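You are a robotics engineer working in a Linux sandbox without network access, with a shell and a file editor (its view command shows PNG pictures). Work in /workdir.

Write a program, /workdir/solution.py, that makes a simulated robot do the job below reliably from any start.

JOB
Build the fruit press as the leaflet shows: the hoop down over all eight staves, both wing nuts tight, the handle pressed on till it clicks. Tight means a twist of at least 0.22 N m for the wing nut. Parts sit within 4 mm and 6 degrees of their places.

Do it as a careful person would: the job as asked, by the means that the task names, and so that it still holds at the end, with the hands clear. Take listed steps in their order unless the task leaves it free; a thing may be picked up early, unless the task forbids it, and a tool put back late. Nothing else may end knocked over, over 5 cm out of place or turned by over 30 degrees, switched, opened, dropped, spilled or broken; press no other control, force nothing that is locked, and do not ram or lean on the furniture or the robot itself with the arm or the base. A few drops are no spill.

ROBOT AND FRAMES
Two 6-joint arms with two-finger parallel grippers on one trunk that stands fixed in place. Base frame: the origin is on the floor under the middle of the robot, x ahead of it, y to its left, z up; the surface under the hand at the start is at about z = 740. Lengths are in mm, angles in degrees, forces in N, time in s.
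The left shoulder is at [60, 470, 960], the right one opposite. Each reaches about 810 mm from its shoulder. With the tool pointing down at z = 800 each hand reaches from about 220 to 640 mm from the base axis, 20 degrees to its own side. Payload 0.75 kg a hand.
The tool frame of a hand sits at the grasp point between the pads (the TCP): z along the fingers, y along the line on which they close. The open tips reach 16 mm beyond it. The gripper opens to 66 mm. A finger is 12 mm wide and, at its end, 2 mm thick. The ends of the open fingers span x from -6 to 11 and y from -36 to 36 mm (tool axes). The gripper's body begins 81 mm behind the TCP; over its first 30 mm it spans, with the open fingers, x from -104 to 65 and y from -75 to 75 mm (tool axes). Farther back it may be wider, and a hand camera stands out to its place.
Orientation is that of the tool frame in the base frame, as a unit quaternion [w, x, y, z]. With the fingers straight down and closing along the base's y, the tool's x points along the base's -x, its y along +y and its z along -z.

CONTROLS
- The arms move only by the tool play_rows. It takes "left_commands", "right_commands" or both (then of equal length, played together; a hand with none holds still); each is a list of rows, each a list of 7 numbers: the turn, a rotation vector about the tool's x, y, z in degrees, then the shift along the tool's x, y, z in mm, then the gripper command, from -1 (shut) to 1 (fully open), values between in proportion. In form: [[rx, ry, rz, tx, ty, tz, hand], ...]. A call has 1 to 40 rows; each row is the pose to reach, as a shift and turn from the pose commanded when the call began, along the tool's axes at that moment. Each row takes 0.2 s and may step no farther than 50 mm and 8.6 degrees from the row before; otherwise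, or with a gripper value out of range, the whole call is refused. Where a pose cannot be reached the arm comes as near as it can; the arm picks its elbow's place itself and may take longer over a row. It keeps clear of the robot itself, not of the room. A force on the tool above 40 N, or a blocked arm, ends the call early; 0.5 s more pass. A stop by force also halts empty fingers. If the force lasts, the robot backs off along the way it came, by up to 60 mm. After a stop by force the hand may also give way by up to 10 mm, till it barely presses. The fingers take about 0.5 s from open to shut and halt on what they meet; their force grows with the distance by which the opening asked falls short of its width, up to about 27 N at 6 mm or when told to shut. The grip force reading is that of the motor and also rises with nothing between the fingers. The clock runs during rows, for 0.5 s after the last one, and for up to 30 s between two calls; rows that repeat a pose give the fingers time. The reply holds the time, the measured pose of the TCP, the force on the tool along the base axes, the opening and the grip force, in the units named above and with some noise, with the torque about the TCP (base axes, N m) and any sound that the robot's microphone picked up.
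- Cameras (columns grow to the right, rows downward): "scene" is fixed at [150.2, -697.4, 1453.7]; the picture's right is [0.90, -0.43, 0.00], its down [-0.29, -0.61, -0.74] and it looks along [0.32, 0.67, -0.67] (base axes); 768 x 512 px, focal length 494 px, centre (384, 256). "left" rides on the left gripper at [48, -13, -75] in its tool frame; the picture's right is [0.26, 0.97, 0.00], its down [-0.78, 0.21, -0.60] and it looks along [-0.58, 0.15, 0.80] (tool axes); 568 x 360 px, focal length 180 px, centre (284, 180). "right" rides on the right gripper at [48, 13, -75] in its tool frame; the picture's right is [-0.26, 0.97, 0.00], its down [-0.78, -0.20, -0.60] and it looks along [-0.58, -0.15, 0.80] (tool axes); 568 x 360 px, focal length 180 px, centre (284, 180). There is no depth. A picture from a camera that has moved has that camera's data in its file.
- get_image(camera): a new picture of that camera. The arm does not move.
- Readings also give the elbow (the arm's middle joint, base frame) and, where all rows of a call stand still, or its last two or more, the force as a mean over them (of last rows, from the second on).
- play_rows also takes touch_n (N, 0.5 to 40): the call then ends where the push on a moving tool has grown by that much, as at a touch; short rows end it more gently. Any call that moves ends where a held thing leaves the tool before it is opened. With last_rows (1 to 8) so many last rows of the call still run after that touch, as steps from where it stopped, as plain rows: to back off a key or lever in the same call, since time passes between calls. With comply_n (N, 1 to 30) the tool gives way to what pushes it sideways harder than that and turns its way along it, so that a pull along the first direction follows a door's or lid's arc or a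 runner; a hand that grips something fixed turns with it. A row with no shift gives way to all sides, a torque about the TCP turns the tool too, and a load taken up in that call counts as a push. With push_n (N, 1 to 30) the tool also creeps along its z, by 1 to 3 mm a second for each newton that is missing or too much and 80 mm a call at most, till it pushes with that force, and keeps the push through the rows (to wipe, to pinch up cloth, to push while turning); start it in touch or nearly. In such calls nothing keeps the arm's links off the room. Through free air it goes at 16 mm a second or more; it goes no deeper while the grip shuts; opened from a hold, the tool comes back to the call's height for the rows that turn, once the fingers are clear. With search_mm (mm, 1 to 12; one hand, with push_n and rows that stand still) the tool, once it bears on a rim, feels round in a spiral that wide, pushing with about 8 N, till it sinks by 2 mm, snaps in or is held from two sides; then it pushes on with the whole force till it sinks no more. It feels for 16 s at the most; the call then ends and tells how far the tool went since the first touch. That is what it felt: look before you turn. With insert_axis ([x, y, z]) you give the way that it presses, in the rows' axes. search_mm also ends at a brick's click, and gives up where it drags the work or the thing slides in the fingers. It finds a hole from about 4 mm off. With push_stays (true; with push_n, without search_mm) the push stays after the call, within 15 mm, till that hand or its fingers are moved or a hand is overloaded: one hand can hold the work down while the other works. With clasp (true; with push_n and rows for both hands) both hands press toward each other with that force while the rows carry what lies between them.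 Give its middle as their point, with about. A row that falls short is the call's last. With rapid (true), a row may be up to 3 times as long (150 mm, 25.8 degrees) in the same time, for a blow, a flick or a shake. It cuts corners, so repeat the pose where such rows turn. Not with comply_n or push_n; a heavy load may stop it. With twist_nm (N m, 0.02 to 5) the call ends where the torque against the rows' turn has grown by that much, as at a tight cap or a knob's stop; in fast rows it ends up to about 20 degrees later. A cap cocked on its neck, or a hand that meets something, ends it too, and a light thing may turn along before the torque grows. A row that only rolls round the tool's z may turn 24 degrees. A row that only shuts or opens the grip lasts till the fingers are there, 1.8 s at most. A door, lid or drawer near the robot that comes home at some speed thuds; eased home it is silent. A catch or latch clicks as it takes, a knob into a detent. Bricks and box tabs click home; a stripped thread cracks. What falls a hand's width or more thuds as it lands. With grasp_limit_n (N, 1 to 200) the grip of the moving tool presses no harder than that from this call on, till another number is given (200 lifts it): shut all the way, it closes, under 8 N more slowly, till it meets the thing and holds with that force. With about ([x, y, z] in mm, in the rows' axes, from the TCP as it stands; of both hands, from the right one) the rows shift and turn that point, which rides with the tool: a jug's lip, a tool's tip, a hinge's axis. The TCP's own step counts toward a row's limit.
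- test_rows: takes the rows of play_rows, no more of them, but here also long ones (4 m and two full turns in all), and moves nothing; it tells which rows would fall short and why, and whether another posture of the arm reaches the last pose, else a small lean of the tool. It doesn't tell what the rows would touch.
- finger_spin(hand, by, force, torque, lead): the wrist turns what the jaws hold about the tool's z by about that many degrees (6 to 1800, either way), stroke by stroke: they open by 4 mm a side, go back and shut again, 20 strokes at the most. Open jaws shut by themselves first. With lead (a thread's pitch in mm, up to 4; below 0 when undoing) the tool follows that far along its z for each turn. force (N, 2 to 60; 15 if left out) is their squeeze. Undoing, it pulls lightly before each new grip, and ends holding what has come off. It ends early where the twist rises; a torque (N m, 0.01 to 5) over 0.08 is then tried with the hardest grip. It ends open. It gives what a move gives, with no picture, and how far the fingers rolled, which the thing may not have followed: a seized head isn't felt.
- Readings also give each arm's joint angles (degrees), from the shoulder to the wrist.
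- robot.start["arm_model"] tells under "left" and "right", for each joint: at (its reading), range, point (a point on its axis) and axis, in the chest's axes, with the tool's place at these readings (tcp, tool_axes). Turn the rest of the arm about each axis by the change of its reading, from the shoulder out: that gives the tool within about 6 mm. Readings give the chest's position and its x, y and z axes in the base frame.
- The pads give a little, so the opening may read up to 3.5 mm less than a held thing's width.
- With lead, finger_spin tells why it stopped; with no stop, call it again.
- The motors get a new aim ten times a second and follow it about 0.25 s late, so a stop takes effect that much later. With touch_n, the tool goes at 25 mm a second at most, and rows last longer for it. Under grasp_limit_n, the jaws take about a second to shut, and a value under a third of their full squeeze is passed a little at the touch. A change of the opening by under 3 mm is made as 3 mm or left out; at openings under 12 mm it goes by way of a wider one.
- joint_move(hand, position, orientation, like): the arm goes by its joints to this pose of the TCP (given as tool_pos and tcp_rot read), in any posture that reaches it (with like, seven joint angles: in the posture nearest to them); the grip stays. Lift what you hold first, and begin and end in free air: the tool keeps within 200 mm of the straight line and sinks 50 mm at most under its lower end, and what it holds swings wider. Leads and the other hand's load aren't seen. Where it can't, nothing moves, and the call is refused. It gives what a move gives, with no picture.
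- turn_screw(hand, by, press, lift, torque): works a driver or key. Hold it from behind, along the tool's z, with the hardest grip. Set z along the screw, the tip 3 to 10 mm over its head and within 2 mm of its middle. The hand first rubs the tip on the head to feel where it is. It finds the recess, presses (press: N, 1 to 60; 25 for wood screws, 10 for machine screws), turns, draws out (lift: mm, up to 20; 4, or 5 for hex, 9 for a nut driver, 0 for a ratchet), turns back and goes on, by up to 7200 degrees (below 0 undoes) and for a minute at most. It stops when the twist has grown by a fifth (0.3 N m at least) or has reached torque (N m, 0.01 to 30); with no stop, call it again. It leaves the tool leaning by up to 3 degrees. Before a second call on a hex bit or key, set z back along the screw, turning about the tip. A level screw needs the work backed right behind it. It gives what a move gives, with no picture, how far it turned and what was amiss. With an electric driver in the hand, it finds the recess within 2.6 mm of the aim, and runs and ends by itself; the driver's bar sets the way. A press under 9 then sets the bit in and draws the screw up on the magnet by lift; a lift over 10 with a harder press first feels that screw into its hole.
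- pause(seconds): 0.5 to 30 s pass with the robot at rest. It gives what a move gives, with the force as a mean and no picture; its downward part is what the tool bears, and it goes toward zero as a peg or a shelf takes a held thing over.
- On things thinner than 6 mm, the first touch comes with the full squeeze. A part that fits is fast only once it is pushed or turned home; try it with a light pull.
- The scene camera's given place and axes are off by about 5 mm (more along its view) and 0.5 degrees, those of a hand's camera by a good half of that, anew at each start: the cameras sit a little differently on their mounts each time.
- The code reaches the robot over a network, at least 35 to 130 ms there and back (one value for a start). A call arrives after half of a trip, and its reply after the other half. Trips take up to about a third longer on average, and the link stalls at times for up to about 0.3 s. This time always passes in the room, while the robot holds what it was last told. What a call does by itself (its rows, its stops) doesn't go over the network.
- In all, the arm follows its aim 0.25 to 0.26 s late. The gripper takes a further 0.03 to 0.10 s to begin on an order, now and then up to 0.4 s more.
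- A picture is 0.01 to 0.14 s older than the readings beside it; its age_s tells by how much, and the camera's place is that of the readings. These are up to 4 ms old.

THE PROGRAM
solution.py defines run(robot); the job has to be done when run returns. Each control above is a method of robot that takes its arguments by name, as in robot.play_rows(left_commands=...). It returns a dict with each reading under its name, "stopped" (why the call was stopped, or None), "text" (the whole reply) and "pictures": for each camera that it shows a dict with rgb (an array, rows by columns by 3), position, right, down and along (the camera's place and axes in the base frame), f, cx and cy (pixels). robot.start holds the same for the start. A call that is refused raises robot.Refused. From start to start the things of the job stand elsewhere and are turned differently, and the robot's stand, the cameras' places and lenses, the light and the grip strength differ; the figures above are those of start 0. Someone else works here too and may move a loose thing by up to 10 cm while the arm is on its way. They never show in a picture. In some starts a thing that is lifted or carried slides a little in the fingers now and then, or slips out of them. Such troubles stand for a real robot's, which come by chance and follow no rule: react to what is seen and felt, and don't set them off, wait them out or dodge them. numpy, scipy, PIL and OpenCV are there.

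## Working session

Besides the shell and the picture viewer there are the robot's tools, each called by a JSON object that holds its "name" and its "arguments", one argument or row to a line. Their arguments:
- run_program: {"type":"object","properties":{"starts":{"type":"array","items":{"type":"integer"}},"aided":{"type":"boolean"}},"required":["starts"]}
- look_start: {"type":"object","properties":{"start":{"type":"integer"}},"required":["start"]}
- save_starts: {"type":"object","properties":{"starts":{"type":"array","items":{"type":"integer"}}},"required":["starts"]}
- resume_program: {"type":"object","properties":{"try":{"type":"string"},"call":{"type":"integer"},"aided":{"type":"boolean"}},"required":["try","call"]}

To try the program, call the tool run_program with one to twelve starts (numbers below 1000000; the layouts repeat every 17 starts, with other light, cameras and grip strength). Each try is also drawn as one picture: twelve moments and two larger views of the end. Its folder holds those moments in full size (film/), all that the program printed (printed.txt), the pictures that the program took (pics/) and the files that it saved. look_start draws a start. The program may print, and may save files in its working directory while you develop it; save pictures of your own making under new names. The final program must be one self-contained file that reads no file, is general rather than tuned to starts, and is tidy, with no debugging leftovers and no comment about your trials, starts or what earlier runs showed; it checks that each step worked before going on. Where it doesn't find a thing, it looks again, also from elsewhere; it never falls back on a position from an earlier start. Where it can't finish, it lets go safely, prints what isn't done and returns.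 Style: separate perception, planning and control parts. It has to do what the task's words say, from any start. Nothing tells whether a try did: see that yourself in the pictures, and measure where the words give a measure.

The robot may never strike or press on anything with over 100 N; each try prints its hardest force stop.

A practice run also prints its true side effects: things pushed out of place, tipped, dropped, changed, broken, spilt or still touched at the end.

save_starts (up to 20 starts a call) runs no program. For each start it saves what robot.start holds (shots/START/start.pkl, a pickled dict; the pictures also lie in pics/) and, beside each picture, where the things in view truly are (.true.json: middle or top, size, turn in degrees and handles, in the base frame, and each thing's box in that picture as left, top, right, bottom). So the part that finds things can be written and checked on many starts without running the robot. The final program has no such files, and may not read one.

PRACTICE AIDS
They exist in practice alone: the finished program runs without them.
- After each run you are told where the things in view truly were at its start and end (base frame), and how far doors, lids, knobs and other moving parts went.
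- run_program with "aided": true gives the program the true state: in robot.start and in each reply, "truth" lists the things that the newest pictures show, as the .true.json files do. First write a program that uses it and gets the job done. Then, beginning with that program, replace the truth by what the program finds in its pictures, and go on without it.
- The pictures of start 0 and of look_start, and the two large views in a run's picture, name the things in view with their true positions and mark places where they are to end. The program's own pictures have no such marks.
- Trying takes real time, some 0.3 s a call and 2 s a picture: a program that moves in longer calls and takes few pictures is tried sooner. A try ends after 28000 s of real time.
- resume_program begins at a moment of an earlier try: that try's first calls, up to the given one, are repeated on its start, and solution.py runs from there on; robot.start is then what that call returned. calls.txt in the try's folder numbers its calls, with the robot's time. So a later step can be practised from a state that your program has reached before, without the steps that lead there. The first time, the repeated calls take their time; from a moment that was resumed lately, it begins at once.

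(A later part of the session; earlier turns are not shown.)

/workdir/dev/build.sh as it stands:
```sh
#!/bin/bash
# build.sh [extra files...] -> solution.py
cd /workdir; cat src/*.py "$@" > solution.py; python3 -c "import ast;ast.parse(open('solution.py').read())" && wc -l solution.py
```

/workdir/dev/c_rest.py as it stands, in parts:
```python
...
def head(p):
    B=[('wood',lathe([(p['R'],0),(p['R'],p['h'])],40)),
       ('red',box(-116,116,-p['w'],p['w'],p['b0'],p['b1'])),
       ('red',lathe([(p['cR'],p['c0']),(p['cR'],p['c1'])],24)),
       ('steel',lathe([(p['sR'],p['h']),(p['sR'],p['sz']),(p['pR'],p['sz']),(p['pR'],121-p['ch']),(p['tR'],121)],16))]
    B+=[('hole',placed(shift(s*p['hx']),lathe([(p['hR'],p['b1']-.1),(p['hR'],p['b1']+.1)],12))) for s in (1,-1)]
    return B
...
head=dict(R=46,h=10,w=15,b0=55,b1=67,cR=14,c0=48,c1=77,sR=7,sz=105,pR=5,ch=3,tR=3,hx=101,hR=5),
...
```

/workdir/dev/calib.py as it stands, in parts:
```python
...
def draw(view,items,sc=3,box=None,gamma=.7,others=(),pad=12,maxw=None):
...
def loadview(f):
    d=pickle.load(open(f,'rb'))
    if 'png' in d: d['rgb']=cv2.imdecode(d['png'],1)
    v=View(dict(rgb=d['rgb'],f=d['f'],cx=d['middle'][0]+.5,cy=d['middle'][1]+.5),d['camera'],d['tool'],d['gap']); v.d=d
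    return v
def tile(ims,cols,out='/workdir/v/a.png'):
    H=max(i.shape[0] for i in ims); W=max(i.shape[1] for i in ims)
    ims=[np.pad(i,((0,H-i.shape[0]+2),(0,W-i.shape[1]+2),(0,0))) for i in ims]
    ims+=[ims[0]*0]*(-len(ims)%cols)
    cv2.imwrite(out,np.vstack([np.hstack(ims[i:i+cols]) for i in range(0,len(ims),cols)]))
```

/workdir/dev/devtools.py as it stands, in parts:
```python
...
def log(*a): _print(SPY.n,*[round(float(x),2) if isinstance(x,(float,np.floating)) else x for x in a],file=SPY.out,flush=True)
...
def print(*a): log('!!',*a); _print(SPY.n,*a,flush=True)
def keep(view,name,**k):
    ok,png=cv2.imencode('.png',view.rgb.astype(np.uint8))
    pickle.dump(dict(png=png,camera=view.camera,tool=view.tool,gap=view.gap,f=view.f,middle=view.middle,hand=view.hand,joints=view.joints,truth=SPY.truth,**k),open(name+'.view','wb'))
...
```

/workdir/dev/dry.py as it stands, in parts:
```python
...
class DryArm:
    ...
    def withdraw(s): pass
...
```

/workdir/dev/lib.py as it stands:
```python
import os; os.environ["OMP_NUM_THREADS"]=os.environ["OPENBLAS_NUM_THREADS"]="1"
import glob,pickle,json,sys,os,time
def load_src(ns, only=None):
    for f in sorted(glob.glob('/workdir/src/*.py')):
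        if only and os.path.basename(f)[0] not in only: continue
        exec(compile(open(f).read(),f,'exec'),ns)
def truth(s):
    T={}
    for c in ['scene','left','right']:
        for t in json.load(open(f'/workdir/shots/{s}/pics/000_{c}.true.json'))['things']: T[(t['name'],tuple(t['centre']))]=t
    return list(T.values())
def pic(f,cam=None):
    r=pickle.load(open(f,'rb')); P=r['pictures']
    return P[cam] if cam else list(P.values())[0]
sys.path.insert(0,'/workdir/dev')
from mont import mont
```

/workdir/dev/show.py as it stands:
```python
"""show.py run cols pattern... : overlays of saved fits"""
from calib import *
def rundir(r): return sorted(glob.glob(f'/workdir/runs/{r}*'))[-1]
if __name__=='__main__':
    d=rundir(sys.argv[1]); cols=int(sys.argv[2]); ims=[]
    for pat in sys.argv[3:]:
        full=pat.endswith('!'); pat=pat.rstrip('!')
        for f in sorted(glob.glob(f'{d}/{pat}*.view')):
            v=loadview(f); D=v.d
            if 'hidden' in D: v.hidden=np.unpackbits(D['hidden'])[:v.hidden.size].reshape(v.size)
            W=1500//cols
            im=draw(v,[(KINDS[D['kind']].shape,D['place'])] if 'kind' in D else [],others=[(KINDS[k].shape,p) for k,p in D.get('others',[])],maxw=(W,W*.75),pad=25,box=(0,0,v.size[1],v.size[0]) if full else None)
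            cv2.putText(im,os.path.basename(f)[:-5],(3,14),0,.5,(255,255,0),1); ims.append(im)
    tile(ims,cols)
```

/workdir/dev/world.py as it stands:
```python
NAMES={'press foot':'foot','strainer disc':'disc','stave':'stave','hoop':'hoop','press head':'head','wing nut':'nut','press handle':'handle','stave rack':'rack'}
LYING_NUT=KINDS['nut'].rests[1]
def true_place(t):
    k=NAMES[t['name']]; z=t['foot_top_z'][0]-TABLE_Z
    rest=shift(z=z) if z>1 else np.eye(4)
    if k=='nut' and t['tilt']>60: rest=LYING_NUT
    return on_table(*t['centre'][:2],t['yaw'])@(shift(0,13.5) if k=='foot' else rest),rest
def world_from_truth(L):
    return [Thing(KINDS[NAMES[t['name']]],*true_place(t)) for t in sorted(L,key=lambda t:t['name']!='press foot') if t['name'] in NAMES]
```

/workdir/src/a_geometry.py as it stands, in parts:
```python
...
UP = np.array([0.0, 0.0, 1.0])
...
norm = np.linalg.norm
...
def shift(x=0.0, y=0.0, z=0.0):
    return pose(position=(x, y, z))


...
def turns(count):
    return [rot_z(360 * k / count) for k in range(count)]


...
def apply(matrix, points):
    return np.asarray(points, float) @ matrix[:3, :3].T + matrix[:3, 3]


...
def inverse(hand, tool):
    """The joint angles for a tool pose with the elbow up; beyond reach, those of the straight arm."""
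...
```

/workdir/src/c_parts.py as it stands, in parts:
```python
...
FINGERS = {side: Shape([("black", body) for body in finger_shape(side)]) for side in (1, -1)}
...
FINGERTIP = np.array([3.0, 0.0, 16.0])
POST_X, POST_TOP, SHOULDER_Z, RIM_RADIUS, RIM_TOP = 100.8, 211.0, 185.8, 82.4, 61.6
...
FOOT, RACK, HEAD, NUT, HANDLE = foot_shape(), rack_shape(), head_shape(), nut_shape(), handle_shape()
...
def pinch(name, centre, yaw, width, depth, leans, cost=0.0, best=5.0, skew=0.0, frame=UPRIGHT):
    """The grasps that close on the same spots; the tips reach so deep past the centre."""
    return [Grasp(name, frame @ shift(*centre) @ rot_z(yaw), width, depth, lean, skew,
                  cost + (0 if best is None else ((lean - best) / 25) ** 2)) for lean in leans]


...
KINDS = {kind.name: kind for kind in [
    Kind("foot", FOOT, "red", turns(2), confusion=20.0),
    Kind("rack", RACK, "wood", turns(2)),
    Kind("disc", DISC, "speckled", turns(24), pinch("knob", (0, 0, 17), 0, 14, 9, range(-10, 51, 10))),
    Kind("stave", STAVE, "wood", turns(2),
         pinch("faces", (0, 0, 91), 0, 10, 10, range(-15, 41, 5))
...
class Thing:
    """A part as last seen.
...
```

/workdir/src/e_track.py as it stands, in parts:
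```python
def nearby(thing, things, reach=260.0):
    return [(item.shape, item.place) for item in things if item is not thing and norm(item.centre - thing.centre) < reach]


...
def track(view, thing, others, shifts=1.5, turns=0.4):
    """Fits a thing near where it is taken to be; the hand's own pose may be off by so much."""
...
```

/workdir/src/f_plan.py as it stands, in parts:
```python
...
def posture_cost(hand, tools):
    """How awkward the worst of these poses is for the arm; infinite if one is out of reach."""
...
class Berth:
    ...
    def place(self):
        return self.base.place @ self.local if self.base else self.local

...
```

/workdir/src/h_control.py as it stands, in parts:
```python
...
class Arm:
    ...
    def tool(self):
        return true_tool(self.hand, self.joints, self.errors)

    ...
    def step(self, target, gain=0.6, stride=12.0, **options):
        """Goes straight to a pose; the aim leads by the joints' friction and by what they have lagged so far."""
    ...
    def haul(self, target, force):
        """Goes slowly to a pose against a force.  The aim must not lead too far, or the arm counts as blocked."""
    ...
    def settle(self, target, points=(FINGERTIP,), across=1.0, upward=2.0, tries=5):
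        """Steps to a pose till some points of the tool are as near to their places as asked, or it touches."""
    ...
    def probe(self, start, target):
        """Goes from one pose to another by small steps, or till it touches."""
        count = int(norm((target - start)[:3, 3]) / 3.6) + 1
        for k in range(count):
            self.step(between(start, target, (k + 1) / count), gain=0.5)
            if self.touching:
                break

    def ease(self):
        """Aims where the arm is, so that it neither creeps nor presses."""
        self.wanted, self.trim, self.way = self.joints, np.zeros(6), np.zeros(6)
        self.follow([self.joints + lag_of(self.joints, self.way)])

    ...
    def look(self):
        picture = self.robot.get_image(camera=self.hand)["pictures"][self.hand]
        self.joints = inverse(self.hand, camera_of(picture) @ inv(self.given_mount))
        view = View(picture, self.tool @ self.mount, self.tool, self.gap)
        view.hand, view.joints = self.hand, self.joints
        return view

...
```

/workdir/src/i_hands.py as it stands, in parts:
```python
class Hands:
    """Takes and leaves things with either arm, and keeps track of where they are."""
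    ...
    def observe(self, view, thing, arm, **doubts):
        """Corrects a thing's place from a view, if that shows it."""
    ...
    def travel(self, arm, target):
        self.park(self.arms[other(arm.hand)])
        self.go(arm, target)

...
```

```bash
cd /workdir; cat $(ls -d runs/*_start1 | tail -1)/log.txt | cut -c1-250 | grep -v "step to"
```

```text
970 ===== STEP fit_handle
970 checkpoint
972 track head 0.52 247 moved [ 1.2  0.  -0.1] [ 0.1  0.  -0. ]
980 AT 0 [([364.0, 9.0, 994.0], [982.0, 1005.0], 108.0, 0)]
981   haul [-0. -0. -4.] [ 0.1 -1.2  6.7] [ 364.8   14.1 1008.1]
982   mean [0.1 0.7 7.9] [ 364.6   14.5 1007.8]
983   haul [-0. -0. -8.] [ 3.5 -4.5 14.9] [ 364.7   14.5 1007.4]
984   mean [ 2.  -4.3 14.8] [ 364.6   14.4 1007.4]
985 [([364.0, 9.0, 993.0], [980.0, 1007.0], 108.0, 7)]
986   haul [ -0.  -0. -12.] [-1.6 -0.4 15. ] [ 364.6   14.5 1007.3]
987   mean [-1.8  0.  15.8] [ 364.5   14.5 1007.3]
988   haul [ -0.  -0. -16.] [-0.3 -1.2 20.8] [ 364.6   14.5 1007.3]
989   mean [-0.7 -1.3 21. ] [ 364.5   14.5 1007.3]
990 [([364.0, 9.0, 993.0], [979.0, 1007.0], 108.0, 7)]
991   haul [ -0.  -0. -20.] [-0.6 -1.9 27.2] [ 364.5   14.4 1007.2]
992   mean [ 0.3 -3.  26.9] [ 364.5   14.4 1007.3]
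993   haul [ -0.  -0. -22.] [ 5.7 -8.7 34.8] [ 364.5   14.3 1007.3]
994   mean [ 4.8 -8.5 35.4] [ 364.4   14.3 1007.2]
995   haul [ -0.  -0. -24.] [ 4.9 -9.  37.4] [ 364.4   14.3 1007.2]
996   mean [ 5.4 -8.2 37.3] [ 364.3   14.4 1007.2]
997 [([364.0, 9.0, 993.0], [979.0, 1008.0], 108.0, 7)]
998   haul [ -0.  -0. -26.] [ 5.6 -9.  38.9] [ 364.3   14.4 1007.2]
999   mean [ 5.9 -8.9 38.8] [ 364.3   14.4 1007.2]
1000 [([364.0, 9.0, 993.0], [979.0, 1008.0], 108.0, 7)]
1003 [([364.0, 9.0, 994.0], [982.0, 1005.0], 108.0, 0)]
1010 AT 25 [([365.0, 9.0, 995.0], [975.0, 1015.0], 104.0, 9)]
1011   haul [-0. -0. -4.] [ 1.9 -2.5 11. ] [ 390.5   19.6 1000.7]
1012   mean [ 1.9 -3.6 11.4] [ 390.5   19.6 1000.7]
1013   haul [-0. -0. -8.] [ 2.8 -4.9 14.9] [ 390.4   19.6 1000.7]
1014   mean [ 3.9 -4.9 15.5] [ 390.4   19.7 1000.7]
1015 [([365.0, 9.0, 995.0], [975.0, 1015.0], 104.0, 9)]
1016   haul [ -0.  -0. -12.] [ 5.1 -7.3 19.9] [ 390.2   19.5 1000.5]
1017   mean [ 4.9 -7.1 20.4] [ 390.2   19.6 1000.5]
1018   haul [ -0.  -0. -16.] [ 2.  -4.5 23.3] [ 390.2   19.6 1000.4]
1019   mean [ 1.9 -3.4 22.9] [ 390.1   19.7 1000.4]
1020 [([365.0, 9.0, 994.0], [975.0, 1014.0], 105.0, 9)]
1021 [([365.0, 9.0, 994.0], [975.0, 1014.0], 105.0, 9)]
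1024 [([364.0, 9.0, 994.0], [982.0, 1005.0], 108.0, 0)]
1036 AT -25 [([363.0, 9.0, 995.0], [975.0, 1015.0], 111.0, 9)]
1037   haul [-0. -0. -4.] [ 2.3 -3.4 11.5] [ 341.9    2.9 1000.6]
1038   mean [ 1.8 -3.7 10.1] [ 341.9    2.9 1000.6]
1039   haul [-0. -0. -8.] [ 3.4 -4.8 16.1] [ 341.8    2.9 1000.6]
1040   mean [ 3.  -4.8 15.9] [ 341.8    2.8 1000.5]
1041 [([363.0, 9.0, 995.0], [975.0, 1015.0], 112.0, 9)]
1042   haul [ -0.  -0. -12.] [ 3.7 -7.2 18.4] [ 341.7    2.9 1000.4]
1043   mean [ 3.1 -6.  17.8] [ 341.7    3.  1000.5]
1044   haul [ -0.  -0. -16.] [ 3.  -6.3 24.8] [ 341.7    3.  1000.4]
1045   mean [ 3.  -5.7 24.5] [ 341.7    3.  1000.4]
1046 [([363.0, 9.0, 995.0], [975.0, 1015.0], 111.0, 9)]
1047 [([363.0, 9.0, 995.0], [975.0, 1015.0], 111.0, 9)]
1050 [([364.0, 9.0, 994.0], [982.0, 1005.0], 107.0, 0)]
1059 AT 45 [([365.0, 9.0, 995.0], [976.0, 1015.0], 107.0, 8)]
1060   haul [-0. -0. -4.] [-2.7  3.   4.4] [408.2  28.1 997.9]
1061   mean [-3.5  3.5  4.9] [408.   28.4 997.9]
1062   haul [-0. -0. -8.] [ 3.8 -5.2 16.4] [408.6  27.1 997.6]
1063   mean [ 4.  -4.8 15.4] [408.6  27.1 997.6]
1064 [([365.0, 9.0, 995.0], [975.0, 1016.0], 107.0, 9)]
1065   haul [ -0.  -0. -12.] [ 3.7 -6.6 19.6] [408.7  27.2 997.6]
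1066   mean [ 3.7 -4.9 19.5] [408.6  27.3 997.6]
1067   haul [ -0.  -0. -16.] [-1.6  1.  19.6] [408.5  27.4 997.4]
1068   mean [-1.2 -1.1 20.8] [408.5  27.5 997.4]
1069 [([365.0, 9.0, 995.0], [975.0, 1015.0], 108.0, 9)]
1070 [([365.0, 9.0, 995.0], [975.0, 1015.0], 108.0, 9)]
1073 [([364.0, 9.0, 994.0], [982.0, 1005.0], 110.0, 0)]
1080 AT -45 [([363.0, 9.0, 995.0], [974.0, 1016.0], 112.0, 10)]
1081   haul [-0. -0. -4.] [ 1.9 -4.3 11.2] [322.5  -2.2 997.5]
1082   mean [ 1.1 -2.5  8.7] [322.5  -2.1 997.5]
1083   haul [-0. -0. -8.] [-0.5  1.1 11.4] [322.4  -2.  997.4]
1084   mean [-0.7 -0.6 12.4] [322.5  -1.8 997.4]
1085 [([363.0, 9.0, 995.0], [974.0, 1016.0], 111.0, 10)]
1086   haul [ -0.  -0. -12.] [ 0.4 -0.2 15.5] [322.5  -1.6 997.6]
1087   mean [-0.5 -1.7 15.4] [322.4  -1.2 997.7]
1088   haul [ -0.  -0. -16.] [ 2.3 -5.8 25.3] [322.4  -1.3 997.6]
1089   mean [ 3.4 -6.3 25.5] [322.4  -1.3 997.5]
1090 [([363.0, 9.0, 995.0], [974.0, 1016.0], 111.0, 10)]
1091 [([363.0, 9.0, 995.0], [974.0, 1016.0], 111.0, 10)]
1094 [([364.0, 9.0, 994.0], [982.0, 1005.0], 109.0, 0)]
1094 !! The press is built.
1095 cpu 1.84
```

```bash
cd /workdir
cat > dev/e13.py <<'EOF'
def tz(): return [(t['centre'],t['foot_top_z'],t['yaw'],t['tilt']) for t in SPY.truth if t['name']=='press handle']
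def press(H,t):
    arm=H.arms['left']
    H.observe(arm.look(),t.seat,arm); t.place=t.seat.place@shift(z=107)
    best=[]
    for g in pinch('bar',(0,0,16),0,40,0,range(-20,21,2),best=0):
        for same in turns(2):
            T=t.place@same@g.tool; best.append((abs(g.lean)/4+posture_cost('left',[T,shift(z=25)@T]),g.lean,T))
    c,lean,T=min(best,key=lambda b:b[0]); log(c,lean,inverse('left',T))
    V=FINGERS[1].vertices; low=V[apply(T,V)[:,2].argmin()]*(1,0,1); log(low); T=shift(*(apply(T,FINGERTIP)-apply(T,low)))@T
    arm.opening=40.; H.travel(arm,shift(z=25)@T)
    for off in (0,-2,2,-4,4):
        tool_at=lambda h: shift(*t.place[:2,0]*off,h)@T
        arm.settle(tool_at(12)); arm.settle(tool_at(4)); arm.probe(tool_at(4),tool_at(-4)); keep(arm.look(),f'{SPY.n:04d}_x'); log('AT',off,tz())
        touch=arm.tool
        try:
            for n in (2,4,6,8,10,12,14,16,18,20,22,24):
                if 'heard' in arm.reply: break
                arm.haul(shift(z=(arm.tool-touch)[2,3])@touch,-n*UP)
                if n%4==0: arm.look(); log(tz())
        except Stopped as e: log(e)
        done='heard' in arm.reply
        arm.look(); log(tz()); arm.ease(); arm.step(tool_at(12)); arm.look(); log(tz())
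        if done: break
    arm.withdraw()
Hands.press=press
EOF
dev/build.sh dev/devtools.py dev/e13.py
```

```text
2238 solution.py
```

{"name": "resume_program", "arguments": {
  "try": "036_start1",
  "call": 970,
  "aided": true
}}

```text
start 1: the program ran to its end; ended at 1469 s after 23 calls; force stops 0; side effects: none; picture: runs/039_start1/film.png
truly, at the start (base frame, mm): press foot middle [441.0, -8.0, 845.0], turned -79.0 degrees; strainer disc middle [626.0, -44.0, 753.0], turned -170.0 degrees; stave middle [401.0, 281.0, 802.0], turned -95.0 degrees; stave middle [451.0, 277.0, 802.0], turned -95.0 degrees; stave middle [501.0, 273.0, 802.0], turned -95.0 degrees; stave middle [551.0, 269.0, 802.0], turned -95.0 degrees; stave middle [395.0, 211.0, 802.0], turned -95.0 degrees; stave middle [445.0, 207.0, 802.0], turned -95.0 degrees; stave middle [495.0, 203.0, 802.0], turned -95.0 degrees; stave middle [545.0, 199.0, 802.0], turned -95.0 degrees; hoop middle [331.0, -312.0, 749.0], turned -159.0 degrees; press head middle [497.0, -313.0, 800.0], turned -92.0 degrees; wing nut middle [287.0, -131.0, 749.0], turned 90.0 degrees; wing nut middle [387.0, -182.0, 749.0], turned 74.0 degrees; press handle middle [509.0, 406.0, 751.0], turned 7.0 degrees; stave rack middle [473.0, 240.0, 753.0], turned -95.0 degrees
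truly, at the end (base frame, mm): press foot middle [350.0, 5.0, 845.0], turned -72.0 degrees; strainer disc middle [365.0, 10.0, 803.0], turned 165.0 degrees; stave middle [314.0, 34.0, 840.0], turned -116.0 degrees; stave middle [338.0, -39.0, 840.0], turned 153.0 degrees; stave middle [415.0, 27.0, 840.0], turned -71.0 degrees; stave middle [388.0, 58.0, 840.0], turned 153.0 degrees; stave middle [412.0, -15.0, 840.0], turned 63.0 degrees; stave middle [311.0, -8.0, 840.0], turned -71.0 degrees; stave middle [380.0, -42.0, 840.0], turned -162.0 degrees; hoop middle [362.0, 11.0, 885.0], turned 31.0 degrees; press head middle [364.0, 9.0, 935.0], turned -72.0 degrees; wing nut middle [394.0, -86.0, 950.0], turned 177.0 degrees; press handle middle [364.0, 9.0, 993.0], turned 108.0 degrees
992 The press is built.
```

```bash
cd /workdir; cat $(ls -d runs/*_start1 | tail -1)/log.txt | cut -c1-250 | head -70
```

```text
970 ===== STEP fit_handle
970 checkpoint
971 track head 0.68 332 moved [ 0.  -0.2 -0.1] [0. 0. 0.]
971 3.92 12 [ 55.1  32.   52.6   3.5  83.8 -16.7]
971 [ 8.1  0.  16.7]
973   step to [ 365.8    8.6 1013.8] miss [-0.8 -0.1  1.6] F [ 4.8 -6.6  1.6] gap 39.9
974   step to [ 365.8    8.6 1005.8] miss [-0.8 -1.  -0.6] F [ 7.  -8.9  2.6] gap 39.9
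975   step to [ 365.8    8.6 1005.8] miss [-1.  -0.6 -0.3] F [ 6.  -9.3  3.1] gap 39.9
976   step to [ 365.8    8.6 1005.8] miss [-0.4  0.4 -0.5] F [-4.6  6.6 -2.4] gap 39.9
977   step to [ 365.8    8.6 1003.1] miss [ 0.6 -0.2  1.6] F [-0.7  0.3  0.4] gap 39.9
978   step to [ 365.8    8.6 1000.5] miss [ 1.3 -0.3  2.6] F [ 3.1 -5.2 10.4] gap 39.9
979 AT 0 [([364.0, 9.0, 994.0], [982.0, 1005.0], 108.0, 0)]
980   haul [-0. -0. -2.] [ 3.2 -6.1 10.3] [ 367.3    8.2 1003. ]
981   haul [-0. -0. -4.] [ 3.3 -5.9 11.3] [ 367.1    8.4 1003. ]
982 [([364.0, 9.0, 994.0], [982.0, 1006.0], 108.0, 1)]
983   haul [-0. -0. -6.] [-2.9  1.1  8.7] [ 366.6    8.9 1002.8]
984   haul [-0. -0. -8.] [-0.9  0.3 12.6] [ 366.6    8.9 1002.7]
985 [([364.0, 9.0, 994.0], [981.0, 1006.0], 108.0, 1)]
986    # play_rows ['heard: snap'] {'heard': 'snap'}
986   haul [ -0.  -0. -10.] [ 3.8 -5.8 17. ] [ 366.4    8.4 1001.8]
987 [([364.0, 9.0, 993.0], [981.0, 1005.0], 108.0, 1)]
989   step to [ 365.8    8.6 1013.8] miss [-0.5  1.1 -3. ] F [-5.9  7.8 -3.3] gap 39.9
990 [([364.0, 9.0, 993.0], [981.0, 1004.0], 108.0, 0)]
992   step to [ 362.9   17.7 1049.3] miss [-2.6  0.4 -2.3] F [-6.8  8.8 -4.7] gap 39.9
992 !! The press is built.
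993 cpu 0.56
```

```bash
cd /workdir
awk '/STEP fit_nuts/{p=1} p' runs/036_start0/log.txt | grep -v "stops so far': 1}$" | cut -c1-200 | awk '$1<797' | grep -v "  grip"
```

```text
617 ===== STEP fit_nuts
617 checkpoint
617 checkpoint
617 == GRASP nut left tips -65 0.0 cost 0.82 open 65 [561.2 121.1 749.1]
620 track nut 0.7 98 moved [-0.8 -0.2 -0.7] [ 0.   0.  -0.7]
620 track nut 0.47 92 moved [-0.  -0.8 -1.3] [  0.2  -0.1 -13.5]
620 track nut 0.44 96 moved [-0.7 -1.2 -1.5] [ 0.   0.1 11.7]
620 track nut 0.5 82 moved [ 0.3 -1.7 -0.2] [-0.  -0.  -0.3]
621   step to [555.6 132.  766.5] miss [-0.1  2.  -0.4] F [-7.   3.9  1.1] gap 64.9
622 track nut 0.75 114 moved [0.1 0.4 0.8] [-0. -0. -0.]
622 track nut 0.4 111 moved [1.4 0.5 0.1] [  0.2  -0.1 -10.8]
622 track nut 0.45 113 moved [-0.2 -0.8 -0.6] [-0.   0.2 10. ]
622 track nut 0.44 102 moved [0.8 0.8 0.9] [0.  0.1 8. ]
623   step to [558.2 126.5 753.7] miss [-0.6  1.2 -1.2] F [-7.3  4.6  2.6] gap 64.9
624   step to [558.7 125.2 750.7] miss [1.2 0.5 0.4] F [-7.1  4.5  2.2] gap 64.9
625   step to [559.3 123.9 747.7] miss [ 1.5 -0.2  0.8] F [-6.6  4.7  1.9] gap 64.9
626   step to [559.8 122.6 744.7] miss [ 2.2 -0.6  1. ] F [0.1 0.  0.8] gap 64.9
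627   step to [559.8 122.6 744.7] miss [ 0.2 -1.5 -0.1] F [ 1.6 -0.8  2.4] gap 64.9
628   step to [559.8 122.6 744.7] miss [-0.5 -1.1 -0.6] F [-1.7  0.9  2.4] gap 65.1
631   step to [564.7 111.3 757.2] miss [ 1.2 -1.   1.6] F [ 6.6 -4.5 -4.7] gap 40.7
632   step to [564.7 111.3 767.2] miss [-0.4  1.2 -0.3] F [ 6.1 -3.5 -4.5] gap 40.7
633   step to [564.7 111.3 779.2] miss [-1.  1. -1.] F [ 2.5 -2.  -3.9] gap 40.7
634 held nut 0.7 113 slack 1 [-0.6 -0.6  0.1  0.4 -0.2  0.3]
634 == LEAVE None cost 8.94 open 65 [410. 465. 740.]
636 held nut 0.77 112 slack 1 [-0.5 -0.7 -0.1  0.2  0.1  0.2]
637   step to [409.3 465.  752.4] miss [-0.4 -1.5  0. ] F [-5.9 -0.3  1.3] gap 40.7
638   step to [409.3 465.  752.4] miss [ 2.3 -0.8  0.8] F [ 7.1 -0.8 -3.5] gap 40.7
639   step to [409.3 465.  752.4] miss [0.  0.2 0.1] F [ 0.8 -0.5  1.5] gap 40.7
640 held nut 0.76 112 slack 1 [-0.4 -0.7 -0.2  0.  -0.2  0.1]
641   step to [409.3 465.  747.4] miss [-1.8  0.4  0.1] F [-6.  -0.2  1.8] gap 40.7
642   step to [409.3 465.  747.4] miss [-0.5  0.7 -1. ] F [-6.6  0.   1.3] gap 40.7
643   step to [409.3 465.  744.6] miss [-0.8  0.9  0.4] F [-5.8 -0.2  1.8] gap 40.7
644   step to [409.3 465.  741.9] miss [0.1 0.5 0.9] F [-4.4  0.2  2.9] gap 40.7
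645   step to [409.3 465.  739.1] miss [0.6 0.7 3.5] F [-2.1  0.3  8.9] gap 40.7
648   step to [416.  465.3 768. ] miss [-1.1  0.  -0.2] F [-5.7  0.4  1.9] gap 64.6
649   step to [438.5 465.1 792.1] miss [ 0.   0.1 -0.1] F [-7.   0.   2.2] gap 64.6
650 track nut 0.69 99 moved [2.5 0.7 0.5] [-0.4  0.4 -0.4]
650 == LEFT nut [412.5 465.7 751. ] -91 [([418.0, 463.0, 751.0], -92.0, 0)] foot [([374.0, 0.0, 845.0], 97.0, 0)]
650 checkpoint
650 == GRASP nut left tips 0 0.0 cost 0.11 open 65 [412.5 465.7 751. ]
652 track nut 0.72 100 moved [0.6 0.2 0.4] [-0.  -0.1 -0.3]
653   step to [413.1 465.8 774.9] miss [ 0.9 -0.1  3.1] F [-0.2 -0.6  2.4] gap 64.6
654 track nut 0.73 118 moved [-0.7 -0.1 -0.1] [-0.   0.   0.1]
655   step to [412.4 465.8 759.8] miss [ 1.7 -0.4  1.1] F [ 0.6 -1.   3. ] gap 64.6
656   step to [412.4 465.8 756.4] miss [ 1.3 -0.   0.6] F [ 0.5 -1.7  2.4] gap 64.6
657   step to [412.4 465.8 753.1] miss [0.3 0.2 0.5] F [0.4 0.  2.2] gap 64.6
658   step to [412.4 465.8 749.8] miss [-0.3  0.2 -0.3] F [ 0.7 -1.2  2.5] gap 64.6
659   step to [412.4 465.8 749.8] miss [-0.4  0.2 -0.4] F [ 0.6 -0.7  2.5] gap 64.6
662   step to [412.4 465.7 748.3] miss [ 1.4  0.3 -0.2] F [ 3.   0.6 -4.3] gap 40.7
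663   step to [412.4 465.7 758.3] miss [0.8 0.2 1.4] F [ 1.9 -0.4 -3.6] gap 40.7
664   step to [412.4 465.7 770.3] miss [-3.6 -0.3 -1.7] F [-1.  -0.8 -3.1] gap 40.7
665 held nut 0.69 116 slack 1 [-1.1  0.6 -0.7  0.2 -0.4  0.1]
665 == LEAVE foot cost 0.0 open 65 [348.   96.6 948.2]
667 held nut 0.61 117 slack 1 [-0.8  0.6 -1.1  0.4 -0.6  0.3]
667 track foot 0.65 246 moved [-1.5  1.9 -2.6] [-0.  -0.1 -0. ]
668   step to [346.2  98.5 959.6] miss [-0.7 -0.7 -0.3] F [ 1.3 -2.7  1.4] gap 40.7
669 held nut 0.57 117 slack 1 [-0.9  0.6 -1.1  0.1 -0.4  0.2]
669 track foot 0.67 208 moved [-0.5  0.2  0.2] [ 0.   0.1 -0.1]
670   step to [346.1  98.6 954.9] miss [-0.8 -1.3  0.8] F [ 4.6 -7.   0.2] gap 40.7
671   step to [346.1  98.6 954.9] miss [-0.6 -1.1  0.8] F [ 2.9 -5.  -1.4] gap 40.7
672   step to [346.1  98.6 954.9] miss [0.7 0.  0.8] F [ 3.2 -5.5  0.5] gap 40.7
673   step to [346.1  98.6 951.9] miss [ 0.6  1.2 -0.2] F [ 4.4 -7.5  0.9] gap 40.7
674   step to [346.1  98.6 948.9] miss [0.6 0.4 1.4] F [0.3 0.3 0.7] gap 40.7
675   step to [346.1  98.6 945.9] miss [ 0.3 -0.2  1.9] F [-0.7 -0.6  6.3] gap 40.7
676 held nut 0.53 117 slack 1 [-0.6  0.6 -1.2  0.4 -0.3  0.3]
676 held nut 0.55 114 slack 3.0 [-0.6  0.8 -1.1  1.2 -0.5  0.7]
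676 track foot 0.69 217 moved [-0.1 -0.1 -0.3] [-0.1 -0.1 -0.2]
679   step to [345.8  98.1 978.1] miss [-1.1  2.2 -1. ] F [ 0.1  0.5 -3. ] gap 64.6
680   step to [ 346.    98.2 1011.1] miss [ 0.7 -0.4 -0.3] F [-4.3  5.3 -1.8] gap 64.6
681 track foot 0.69 171 moved [0.6 0.3 0.2] [ 0.1 -0.1  0.3]
681 track nut 0.56 95 moved [ 0.2 -0.2  1.4] [-0.1  0.1 -0.1]
681 == LEFT nut [346.1  98.8 956.7] -62 [([348.0, 98.0, 957.0], -63.0, 0)] foot [([374.0, 0.0, 845.0], 97.0, 0)]
682 checkpoint
684   roll -75.0 -75.47 T 0.1 F [ 3.9 -5.1  0.4] z [347.3  99.  976.7]
685 spun 0.57 [346.3  98.4 947.2] -62.9 [([348.0, 98.0, 957.0], -63.0, 0)]
686   roll 10.04 9.3 T 0.08 F [ 2.3 -3.3 -0.8] z [346.8  98.5 976.4]
687   step to [344.9 101.1 953.7] miss [ 0.4 -0.5  1.8] F [ 1.4 -1.2  2.3] gap 64.6
689   roll 150.0 149.41 T 0.1 F [-1.4  3.5 -1. ] z [344.5  99.6 951.6]
692   roll -75.0 -74.33 T -0.03 F [-1.4  3.4 -0.3] z [343.9 100.8 951.2]
693 spun 0.56 [345.7  98.4 947.3] 20.88 [([348.0, 98.0, 957.0], -160.0, 0)]
694   step to [342.9  97.4 953.8] miss [-1.4  1.7 -1.6] F [-4.3  5.3 -1.6] gap 66.0
695   step to [342.9  97.4 953.8] miss [-1.   0.8 -0.6] F [-3.   5.9 -1.7] gap 66.0
698   roll 150.0 149.36 T 0.1 F [-2.1  4.7 -0.8] z [343.   96.  952.8]
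701   roll -75.0 -74.39 T -0.09 F [ 1.2 -0.3 -0.4] z [344.9  95.1 952.6]
702 spun 0.58 [345.6  98.2 946.8] 15.5 [([348.0, 98.0, 957.0], 15.0, 0)]
703   step to [342.8  97.1 953.3] miss [-1.1 -2.8 -0.7] F [ 4.  -5.3 -1. ] gap 65.5
704   step to [342.8  97.1 953.3] miss [ 0.1 -1.1  0.6] F [ 4.4 -7.4  0.8] gap 65.5
707   roll 150.0 149.16 T 0.1 F [ 0.9 -4.5 -0.3] z [344.1  98.8 954.8]
710   roll -75.0 -74.39 T -0.06 F [ 0.7 -0.5 -1.2] z [345.2 100.  955.1]
711 spun 0.55 [345.8  98.3 946. ] 25.61 [([348.0, 98.0, 956.0], -155.0, 0)]
712   step to [343.   97.2 952.5] miss [-0.2  1.   0.4] F [-3.9  4.3 -0.9] gap 66.0
715   roll 150.0 149.45 T 0.1 F [-2.   2.2  1.6] z [344.  97. 952.]
718   roll -75.0 -74.46 T -0.09 F [ 1.5 -2.   1.4] z [346.6  96.6 952.2]
719 spun 0.52 [346.   98.1 945.5] 17.7 [([348.0, 98.0, 955.0], 17.0, 0)]
720   step to [343.2  97.  952. ] miss [ 0.8 -1.6 -0.2] F [ 0.9 -1.9  0.9] gap 66.0
723   roll 150.0 149.26 T 0.11 F [-3.7  3.4 -1.2] z [344.2  99.  949. ]
726   roll -75.0 -74.39 T -0.03 F [ 1.2 -1.4  0.9] z [346.3  98.1 948.7]
727 spun 0.56 [345.4  98.2 945.1] 24.73 [([348.0, 98.0, 955.0], -156.0, 0)]
728   step to [342.6  97.1 951.6] miss [ 0.3  0.4 -1.7] F [ 1.  -3.  -1.5] gap 65.5
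731   roll 150.0 149.41 T 0.09 F [ 0.4 -0.9 -1.1] z [343.8  97.3 954.9]
734   roll -75.0 -74.29 T -0.05 F [ 1.9 -3.1 -0.3] z [345.5  97.8 955.3]
735 spun 0.52 [345.8  98.1 944.1] 20.12 [([348.0, 98.0, 954.0], 20.0, 0)]
736   step to [343.   97.1 950.6] miss [ 0.4 -0.8  4. ] F [-1.2  2.3  1.5] gap 66.0
737   step to [343.   97.1 950.6] miss [ 0.3 -0.4  1.7] F [-2.6  2.5  0.6] gap 66.0
740   roll 150.0 149.26 T 0.11 F [-1.4  0.2  1.9] z [344.1  97.6 949.2]
743   roll -75.0 -74.51 T -0.01 F [-1.6  1.6  0.6] z [345.7  98.2 949.1]
744 spun 0.52 [345.7  98.6 943.7] 21.48 [([348.0, 98.0, 953.0], -159.0, 0)]
745   step to [342.9  97.5 950.2] miss [-0.6  0.6 -2.7] F [ 4.2 -5.9  0.4] gap 65.8
746   step to [342.9  97.5 950.2] miss [-0.5  0.6 -2.1] F [ 3.5 -5.7  0.6] gap 65.8
747   step to [342.9  97.5 950.2] miss [-0.4 -0.3  0.1] F [ 4.4 -7.5  0.3] gap 65.8
750   roll 150.0 149.25 T 0.12 F [ 1.2 -3.1  0.1] z [344.7  99.1 951.4]
753   roll -75.0 -74.24 T -0.07 F [ 2.8 -3.4  0.3] z [345.8 100.1 951.9]
754 spun 0.57 [345.5  98.4 943.3] 26.64 [([348.0, 98.0, 953.0], 26.0, 0)]
755   step to [342.8  97.3 949.8] miss [0.9 1.3 0.2] F [-4.2  5.2 -2.7] gap 65.8
758   roll 150.0 149.62 T 0.07 F [-2.2  3.  -0.9] z [343.9  96.9 949.3]
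761   roll -75.0 -74.35 T -0.06 F [-2.6  2.7 -0.3] z [345.4  98.  949.3]
762 spun 0.51 [345.7  98.1 942.4] 18.85 [([348.0, 98.0, 952.0], -162.0, 0)]
763   step to [342.9  97.1 948.9] miss [-0.8  0.4  0.1] F [-4.1  6.2 -1.3] gap 65.5
766   roll 150.0 149.51 T 0.15 F [-0.7  1.4  1.7] z [343.9  96.7 948.4]
769   roll -75.0 -74.25 T -0.08 F [ 0.2 -0.7  1. ] z [346.1  96.6 948.3]
770 spun 0.55 [345.5  98.1 941.9] 18.05 [([348.0, 98.0, 952.0], 17.0, 0)]
771   step to [342.7  97.  948.4] miss [ 0.4 -1.3  0.7] F [ 4.9 -6.9  1.3] gap 65.5
774   roll 150.0 149.33 T 0.12 F [ 0.4 -1.5 -0.9] z [344.2  99.  949.3]
777   roll -75.0 -74.4 T -0.06 F [ 1.5 -1.9 -0.4] z [345.3  99.2 950. ]
778 spun 0.57 [345.6  98.6 941. ] 26.11 [([348.0, 98.0, 951.0], -154.0, 0)]
779   step to [342.8  97.5 947.5] miss [-0.   0.4  1.9] F [-1.9  1.9  0.9] gap 66.0
782   roll 150.0 149.19 T 0.12 F [-0.3  0.2  1.4] z [343.8  97.1 947.4]
785   roll -75.0 -74.4 T -0.11 F [-0.7  0.8  0. ] z [346.   97.9 947.4]
786 spun 0.52 [345.4  98.6 940.3] 20.07 [([348.0, 98.0, 950.0], 19.0, 0)]
787   step to [342.6  97.5 946.8] miss [ 0.3 -0.4 -0.1] F [ 0.3 -1.5  2.1] gap 66.0
790   roll 62.59 61.91 T 0.07 F [ 1.6 -1.3  0.4] z [344.5  97.4 943.5]
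791   roll 65.09 64.13 T 0.09 F [ 1.3 -2.7  1.3] z [344.3  97.8 943.5]
792   roll 67.59 66.63 T 0.35 F [-1.8  1.8  0.7] z [344.1  98.3 943.5]
793   roll 70.09 68.4 T 0.36 F [0.5 0.1 0.8] z [344.2  98.3 943.6]
794   roll 72.59 70.9 T 0.47 F [-0.1  0.5  1.2] z [344.1  98.4 943.6]
795 !! Trying again: stopped in row 4 (left hand): the held thing left the tool; the commanded pose is now the measured one.
```

```bash
cd /workdir && awk '/STEP fit_nuts/{p=1} p' runs/036_start2/log.txt | grep -v "stops so far': 1}$" | cut -c1-200 | grep -v "  grip"
```

```text
586 ===== STEP fit_nuts
586 checkpoint
586 checkpoint
586 == GRASP nut left tips 0 0.0 cost 0.09 open 65 [413.8 426.1 751. ]
589 track nut 0.73 99 moved [ 0.7  4.3 -1. ] [ 0.1 -0.1  0.2]
590   step to [414.5 430.4 773.5] miss [ 0.3 -0.5  1.1] F [ 0.8 -0.1  1.2] gap 64.8
591 track nut 0.75 123 moved [-0.3  0.  -0.8] [-0.1  0.  -0.2]
592   step to [414.3 430.5 757.6] miss [ 1.2  0.3 -0.2] F [-0.1 -0.6  1.8] gap 64.8
593   step to [414.3 430.5 754.3] miss [-0.6  0.7 -0.7] F [ 0.2 -0.1  2.1] gap 64.8
594   step to [414.3 430.5 751. ] miss [-0.6  1.  -0.8] F [ 0.3 -0.6  2.5] gap 64.8
595   step to [414.3 430.5 747.6] miss [-0.8  1.  -1.2] F [-0.6  0.3  2.9] gap 64.8
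596   step to [414.3 430.5 747.6] miss [-0.1  0.9 -1. ] F [ 5.1 -0.1 -3.5] gap 64.8
599   step to [414.3 430.5 746.1] miss [-1.6  0.6 -1.7] F [-0.5 -0.3 -3.7] gap 40.5
600   step to [414.3 430.5 756.1] miss [ 1.3  0.5 -0.3] F [ 1.3  0.6 -3.5] gap 40.5
601   step to [414.3 430.5 768.1] miss [-0.7  0.9 -0.4] F [ 0.   0.3 -4. ] gap 40.5
602 held nut 0.7 120 slack 1 [-0.4  2.4 -0.2  0.7  0.5 -0.3]
602 == LEAVE foot cost 0.0 open 65 [336.   64.8 945.4]
604 held nut 0.56 121 slack 1 [ 0.   2.2 -0.9  1.   0.3 -0.3]
604 track foot 0.45 158 moved [-2.5  1.4  0.2] [0.1 0.  0.1]
605   step to [336.   64.8 959.4] miss [-0.9 -0.3  0.9] F [ 1.6 -1.6  1.3] gap 40.5
606 held nut 0.55 121 slack 1 [ 0.   2.2 -0.9  1.1  0.4 -0.2]
606 track foot 0.39 135 moved [-2.6  1.7  0.9] [-0.1  0.1  0. ]
607   step to [336.   64.8 954.4] miss [-0.1 -1.1  2. ] F [-1.8  2.2 -0.6] gap 40.5
608   step to [336.   64.8 954.4] miss [-0.3 -0.4 -0.6] F [ 0.  -1.4  2.3] gap 40.5
609   step to [336.   64.8 951.4] miss [-0.1 -0.2  0.7] F [ 0.7 -0.6  0.9] gap 40.5
610   step to [336.   64.8 948.4] miss [-0.9  0.4  0.7] F [ 0.2 -1.3  4.2] gap 40.5
611   step to [336.   64.8 945.4] miss [-1.4  0.4  1.9] F [ 0.7 -2.9 10.1] gap 40.5
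612 held nut 0.56 120 slack 1 [-0.1  2.4 -0.3  1.   0.4 -0.2]
612 track foot 0.38 121 moved [-2.7  1.5  0.7] [-0.   0.1 -0. ]
615   step to [334.7  67.8 974.3] miss [-0.8  1.8 -3. ] F [ 0.3 -0.2 -2.6] gap 65.5
616   step to [ 335.3   67.1 1007.3] miss [-0.6  1.3 -1.3] F [-4.7  5.8 -2.5] gap 65.5
617 track foot 0.44 165 moved [-2.7  1.5  0.4] [-0.   0.   0.1]
617 track nut 0.58 106 moved [-2.5  1.3  0.7] [ 0.5  0.5 -0.2]
617 == LEFT nut [336.   64.8 956.4] -18 [([332.0, 64.0, 957.0], -19.0, 0)] foot [([339.0, -37.0, 845.0], -78.0, 0)]
618 checkpoint
620   roll -75.0 -74.53 T -0.08 F [-0.2  0.4  0.5] z [335.5  65.5 971.6]
621 spun 0.53 [334.8  67.1 946.1] -18.83 [([332.0, 64.0, 957.0], -19.0, 0)]
622   roll -36.24 -37.0 T 0.09 F [ 0.9 -0.1  1.2] z [335.4  66.7 969.8]
623   step to [331.9  68.  952.6] miss [-0.4  0.9  1.9] F [ 5.4 -7.4  1.4] gap 65.5
626   roll 150.0 149.61 T 0.12 F [ 0.  -0.3 -3. ] z [334.7  66.1 955.9]
629   roll -75.0 -73.96 T -0.06 F [ 2.7 -3.8  0.6] z [333.4  66.5 956.5]
630 spun 0.42 [335.7  67.9 945.5] 22.98 [([332.0, 64.0, 957.0], -156.0, 0)]
631   step to [332.9  66.9 952. ] miss [-2.1 -1.5 -0. ] F [-3.   5.  -1.5] gap 66.0
632   step to [332.9  66.9 952. ] miss [ 0.1 -0.2 -0.8] F [-3.3  4.4 -0.2] gap 66.0
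635   roll 150.0 149.8 T 0.08 F [-2.4  2.   0.9] z [335.9  64.9 950.1]
638   roll -75.0 -74.13 T -0.03 F [-0.4 -0.4  1.3] z [337.   67.8 950. ]
639 spun 0.3 [338.9  70.4 945.1] 14.42 [([332.0, 64.0, 956.0], 18.0, 0)]
639 !! Trying again: the nut is not on its post.
641   step to [333.8  68.  987.3] miss [-1.6  1.5 -3.2] F [ 0.4 -1.1 -2.6] gap 65.8
647 track nut 0.58 109 moved [ 0.  -1.3 -0.6] [-0.8  0.9 -5. ]
647 track nut 0.73 79 moved [-0.  -2.7  1. ] [-0.8  0.8 -2.4]
647 track nut 0.3 77 moved [ 0.8 -1.5 -0.7] [-0.6  0.9 -2.3]
647 track nut 0.37 108 moved [ 1.5  1.9 -1.8] [-0.1  0.2  6. ]
647 track nut 0.28 71 moved [-2.6  0.2 -0.6] [ 0.  -0.1  0. ]
647 track nut 0.4 77 moved [-1.6 -1.4  0.6] [ 0.  -0.2 13.3]
653 find nut 6 (array([827.7,  23.7, 749.1]), 73, 90, [([332.0, 64.0, 956.0], 18.0, 0)])
653 checkpoint
653 !! Stopped, because the nut cannot be brought to its place. Not done: the wing nuts, the handle.
654 cpu 251.77
```

```bash
cd /workdir/dev && python3 show.py 036_start2 3 0604_foot! 0606_foot! 0617_foot! 0621_spun 0630_spun 0639_spun
```

```text
(no output)
```

View /workdir/v/a.png

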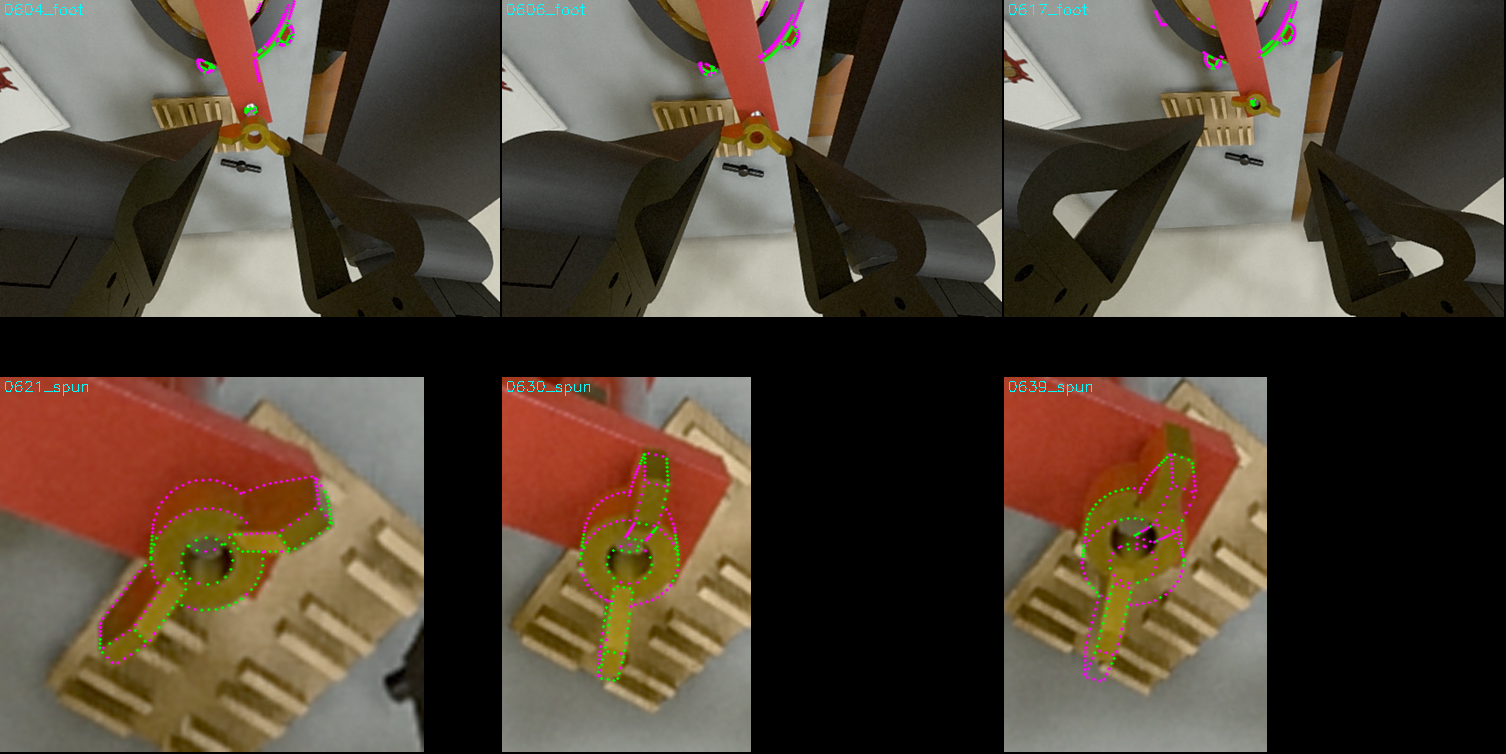

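```bash
cd /workdir/dev && cat > ck.py <<'EOF'
from calib import *
def rundir(r): return sorted(glob.glob(f'/workdir/runs/{r}*'))[-1]
def things_at(run,n):
    fs=[f for f in glob.glob(rundir(run)+'/ckpt_*.pkl') if int(f.split('_')[-1][:-4])<=n]
    d=pickle.load(open(max(fs,key=lambda f:int(f.split('_')[-1][:-4])),'rb'))
    T=[Thing(KINDS[t['name']],t['place']) for t in d['things']]
    for t,p in zip(T,d['things']): t.__dict__.update(p); t.seat=None if p['seat'] is None else T[p['seat']]
    return T
def one(T,name): return [t for t in T if t.name==name][0]
def views(run,pat):
    for f in sorted(glob.glob(f'{rundir(run)}/{pat}.view')):
        v=loadview(f); v.n=int(os.path.basename(f)[:4]); v.name=os.path.basename(f)[:-5]
        if 'hidden' in v.d: v.hidden=np.unpackbits(v.d['hidden'])[:v.hidden.size].reshape(v.size)
        yield v
EOF
cat > t_head.py <<'EOF'
from ck import *
ims=[]
for run,lo in (('036_start2',600),('036_start0',660),('036_start3',690),('036_start1',630)):
    for v in sorted([*views(run,'*_foot'),*list(views(run,'*_spun'))[::4]],key=lambda v:v.n):
        if v.n<lo: continue
        T=things_at(run,v.n); head=one(T,'head')
        if head.seat is None: continue
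        f=track(v,head,nearby(head,T))
        x=min((POST_X,-POST_X),key=lambda x:norm(apply(head.place,(x,0,75))-v.tool[:3,3]))
        stud=apply(f.place,(x,0,70))
        ref=apply(v.d['place'],(0,0,0)) if 'spun' in v.name else min([apply(v.d['place'],(s*POST_X,0,206.3)) for s in(1,-1)],key=lambda p:norm(p-stud))
        print(run,v.name,round(f.support,2),int(f.seen),stud.round(1),(ref-stud).round(1))
        if len(ims)<9 and v.n%2==0: ims.append(draw(v,[(HEAD,f.place)],others=nearby(head,T),maxw=(500,375),box=(100,0,468,260)))
tile(ims,3)
EOF
python3 t_head.py
```

```text
036_start2 0604_foot 0.72 97 [332.4  67.7 945.8] [ 1.  -1.7  0.3]
036_start2 0606_foot 0.62 84 [332.2  67.5 945.8] [ 1.5 -0.8  0.7]
036_start2 0612_foot 0.6 72 [332.4  67.8 945.8] [ 1.1 -1.4  0.5]
036_start2 0617_foot 0.63 117 [332.6  67.4 945.8] [ 0.5 -1.1  0.3]
036_start2 0621_spun 0.67 351 [334.1  69.1 944.9] [ 0.7 -2.   1.2]
036_start0 0667_foot 0.68 292 [345.3  99.6 946.3] [ 0.9 -1.1 -0.4]
036_start0 0669_foot 0.67 233 [344.8  99.8 946.5] [ 1.3 -1.1 -0.3]
036_start0 0676_foot 0.69 201 [345.   99.7 946.5] [ 1.3 -0.9 -0.9]
036_start0 0681_foot 0.63 331 [345.6 100.1 946.3] [ 0.5 -1.2 -0.3]
036_start0 0685_spun 0.61 350 [345.6  99.7 946.3] [ 0.7 -1.3  0.8]
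036_start0 0719_spun 0.59 291 [345.3  99.7 946.4] [ 0.6 -1.6 -0.9]
036_start0 0754_spun 0.57 279 [345.  100.  946.7] [ 0.5 -1.6 -3.4]
036_start0 0786_spun 0.61 260 [344.8 100.2 946.3] [ 0.6 -1.6 -6. ]
036_start0 0851_foot 0.57 167 [ 374.4 -102.2  947.1] [-0.3  0.6 -1.1]
036_start0 0856_foot 0.59 148 [ 373.8 -103.3  947.2] [-0.7  0.4 -1.9]
036_start0 0863_foot 0.59 141 [ 373.6 -103.4  947.5] [-0.8  0.3 -1.9]
036_start0 0868_foot 0.55 186 [ 373.8 -103.1  947.9] [ 0.5 -0.6 -0.3]
036_start0 0872_spun 0.64 288 [ 373.  -103.6  948. ] [ 0.2 -0.5  1.5]
036_start0 0906_spun 0.64 242 [ 373.  -103.2  947.7] [ 0.8 -1.5  0.5]
036_start0 0938_spun 0.65 243 [ 372.7 -103.3  948.2] [ 0.9 -1.7 -2. ]
036_start0 0973_spun 0.65 243 [ 372.5 -103.9  948.2] [ 0.9 -1.6 -4.4]
036_start3 0702_spun 0.58 289 [342.5  81.7 945.8] [ 0.3 -2.1 -3. ]
036_start3 0734_spun 0.6 302 [342.7  81.6 945.9] [-0.1 -2.4 -4.8]
```

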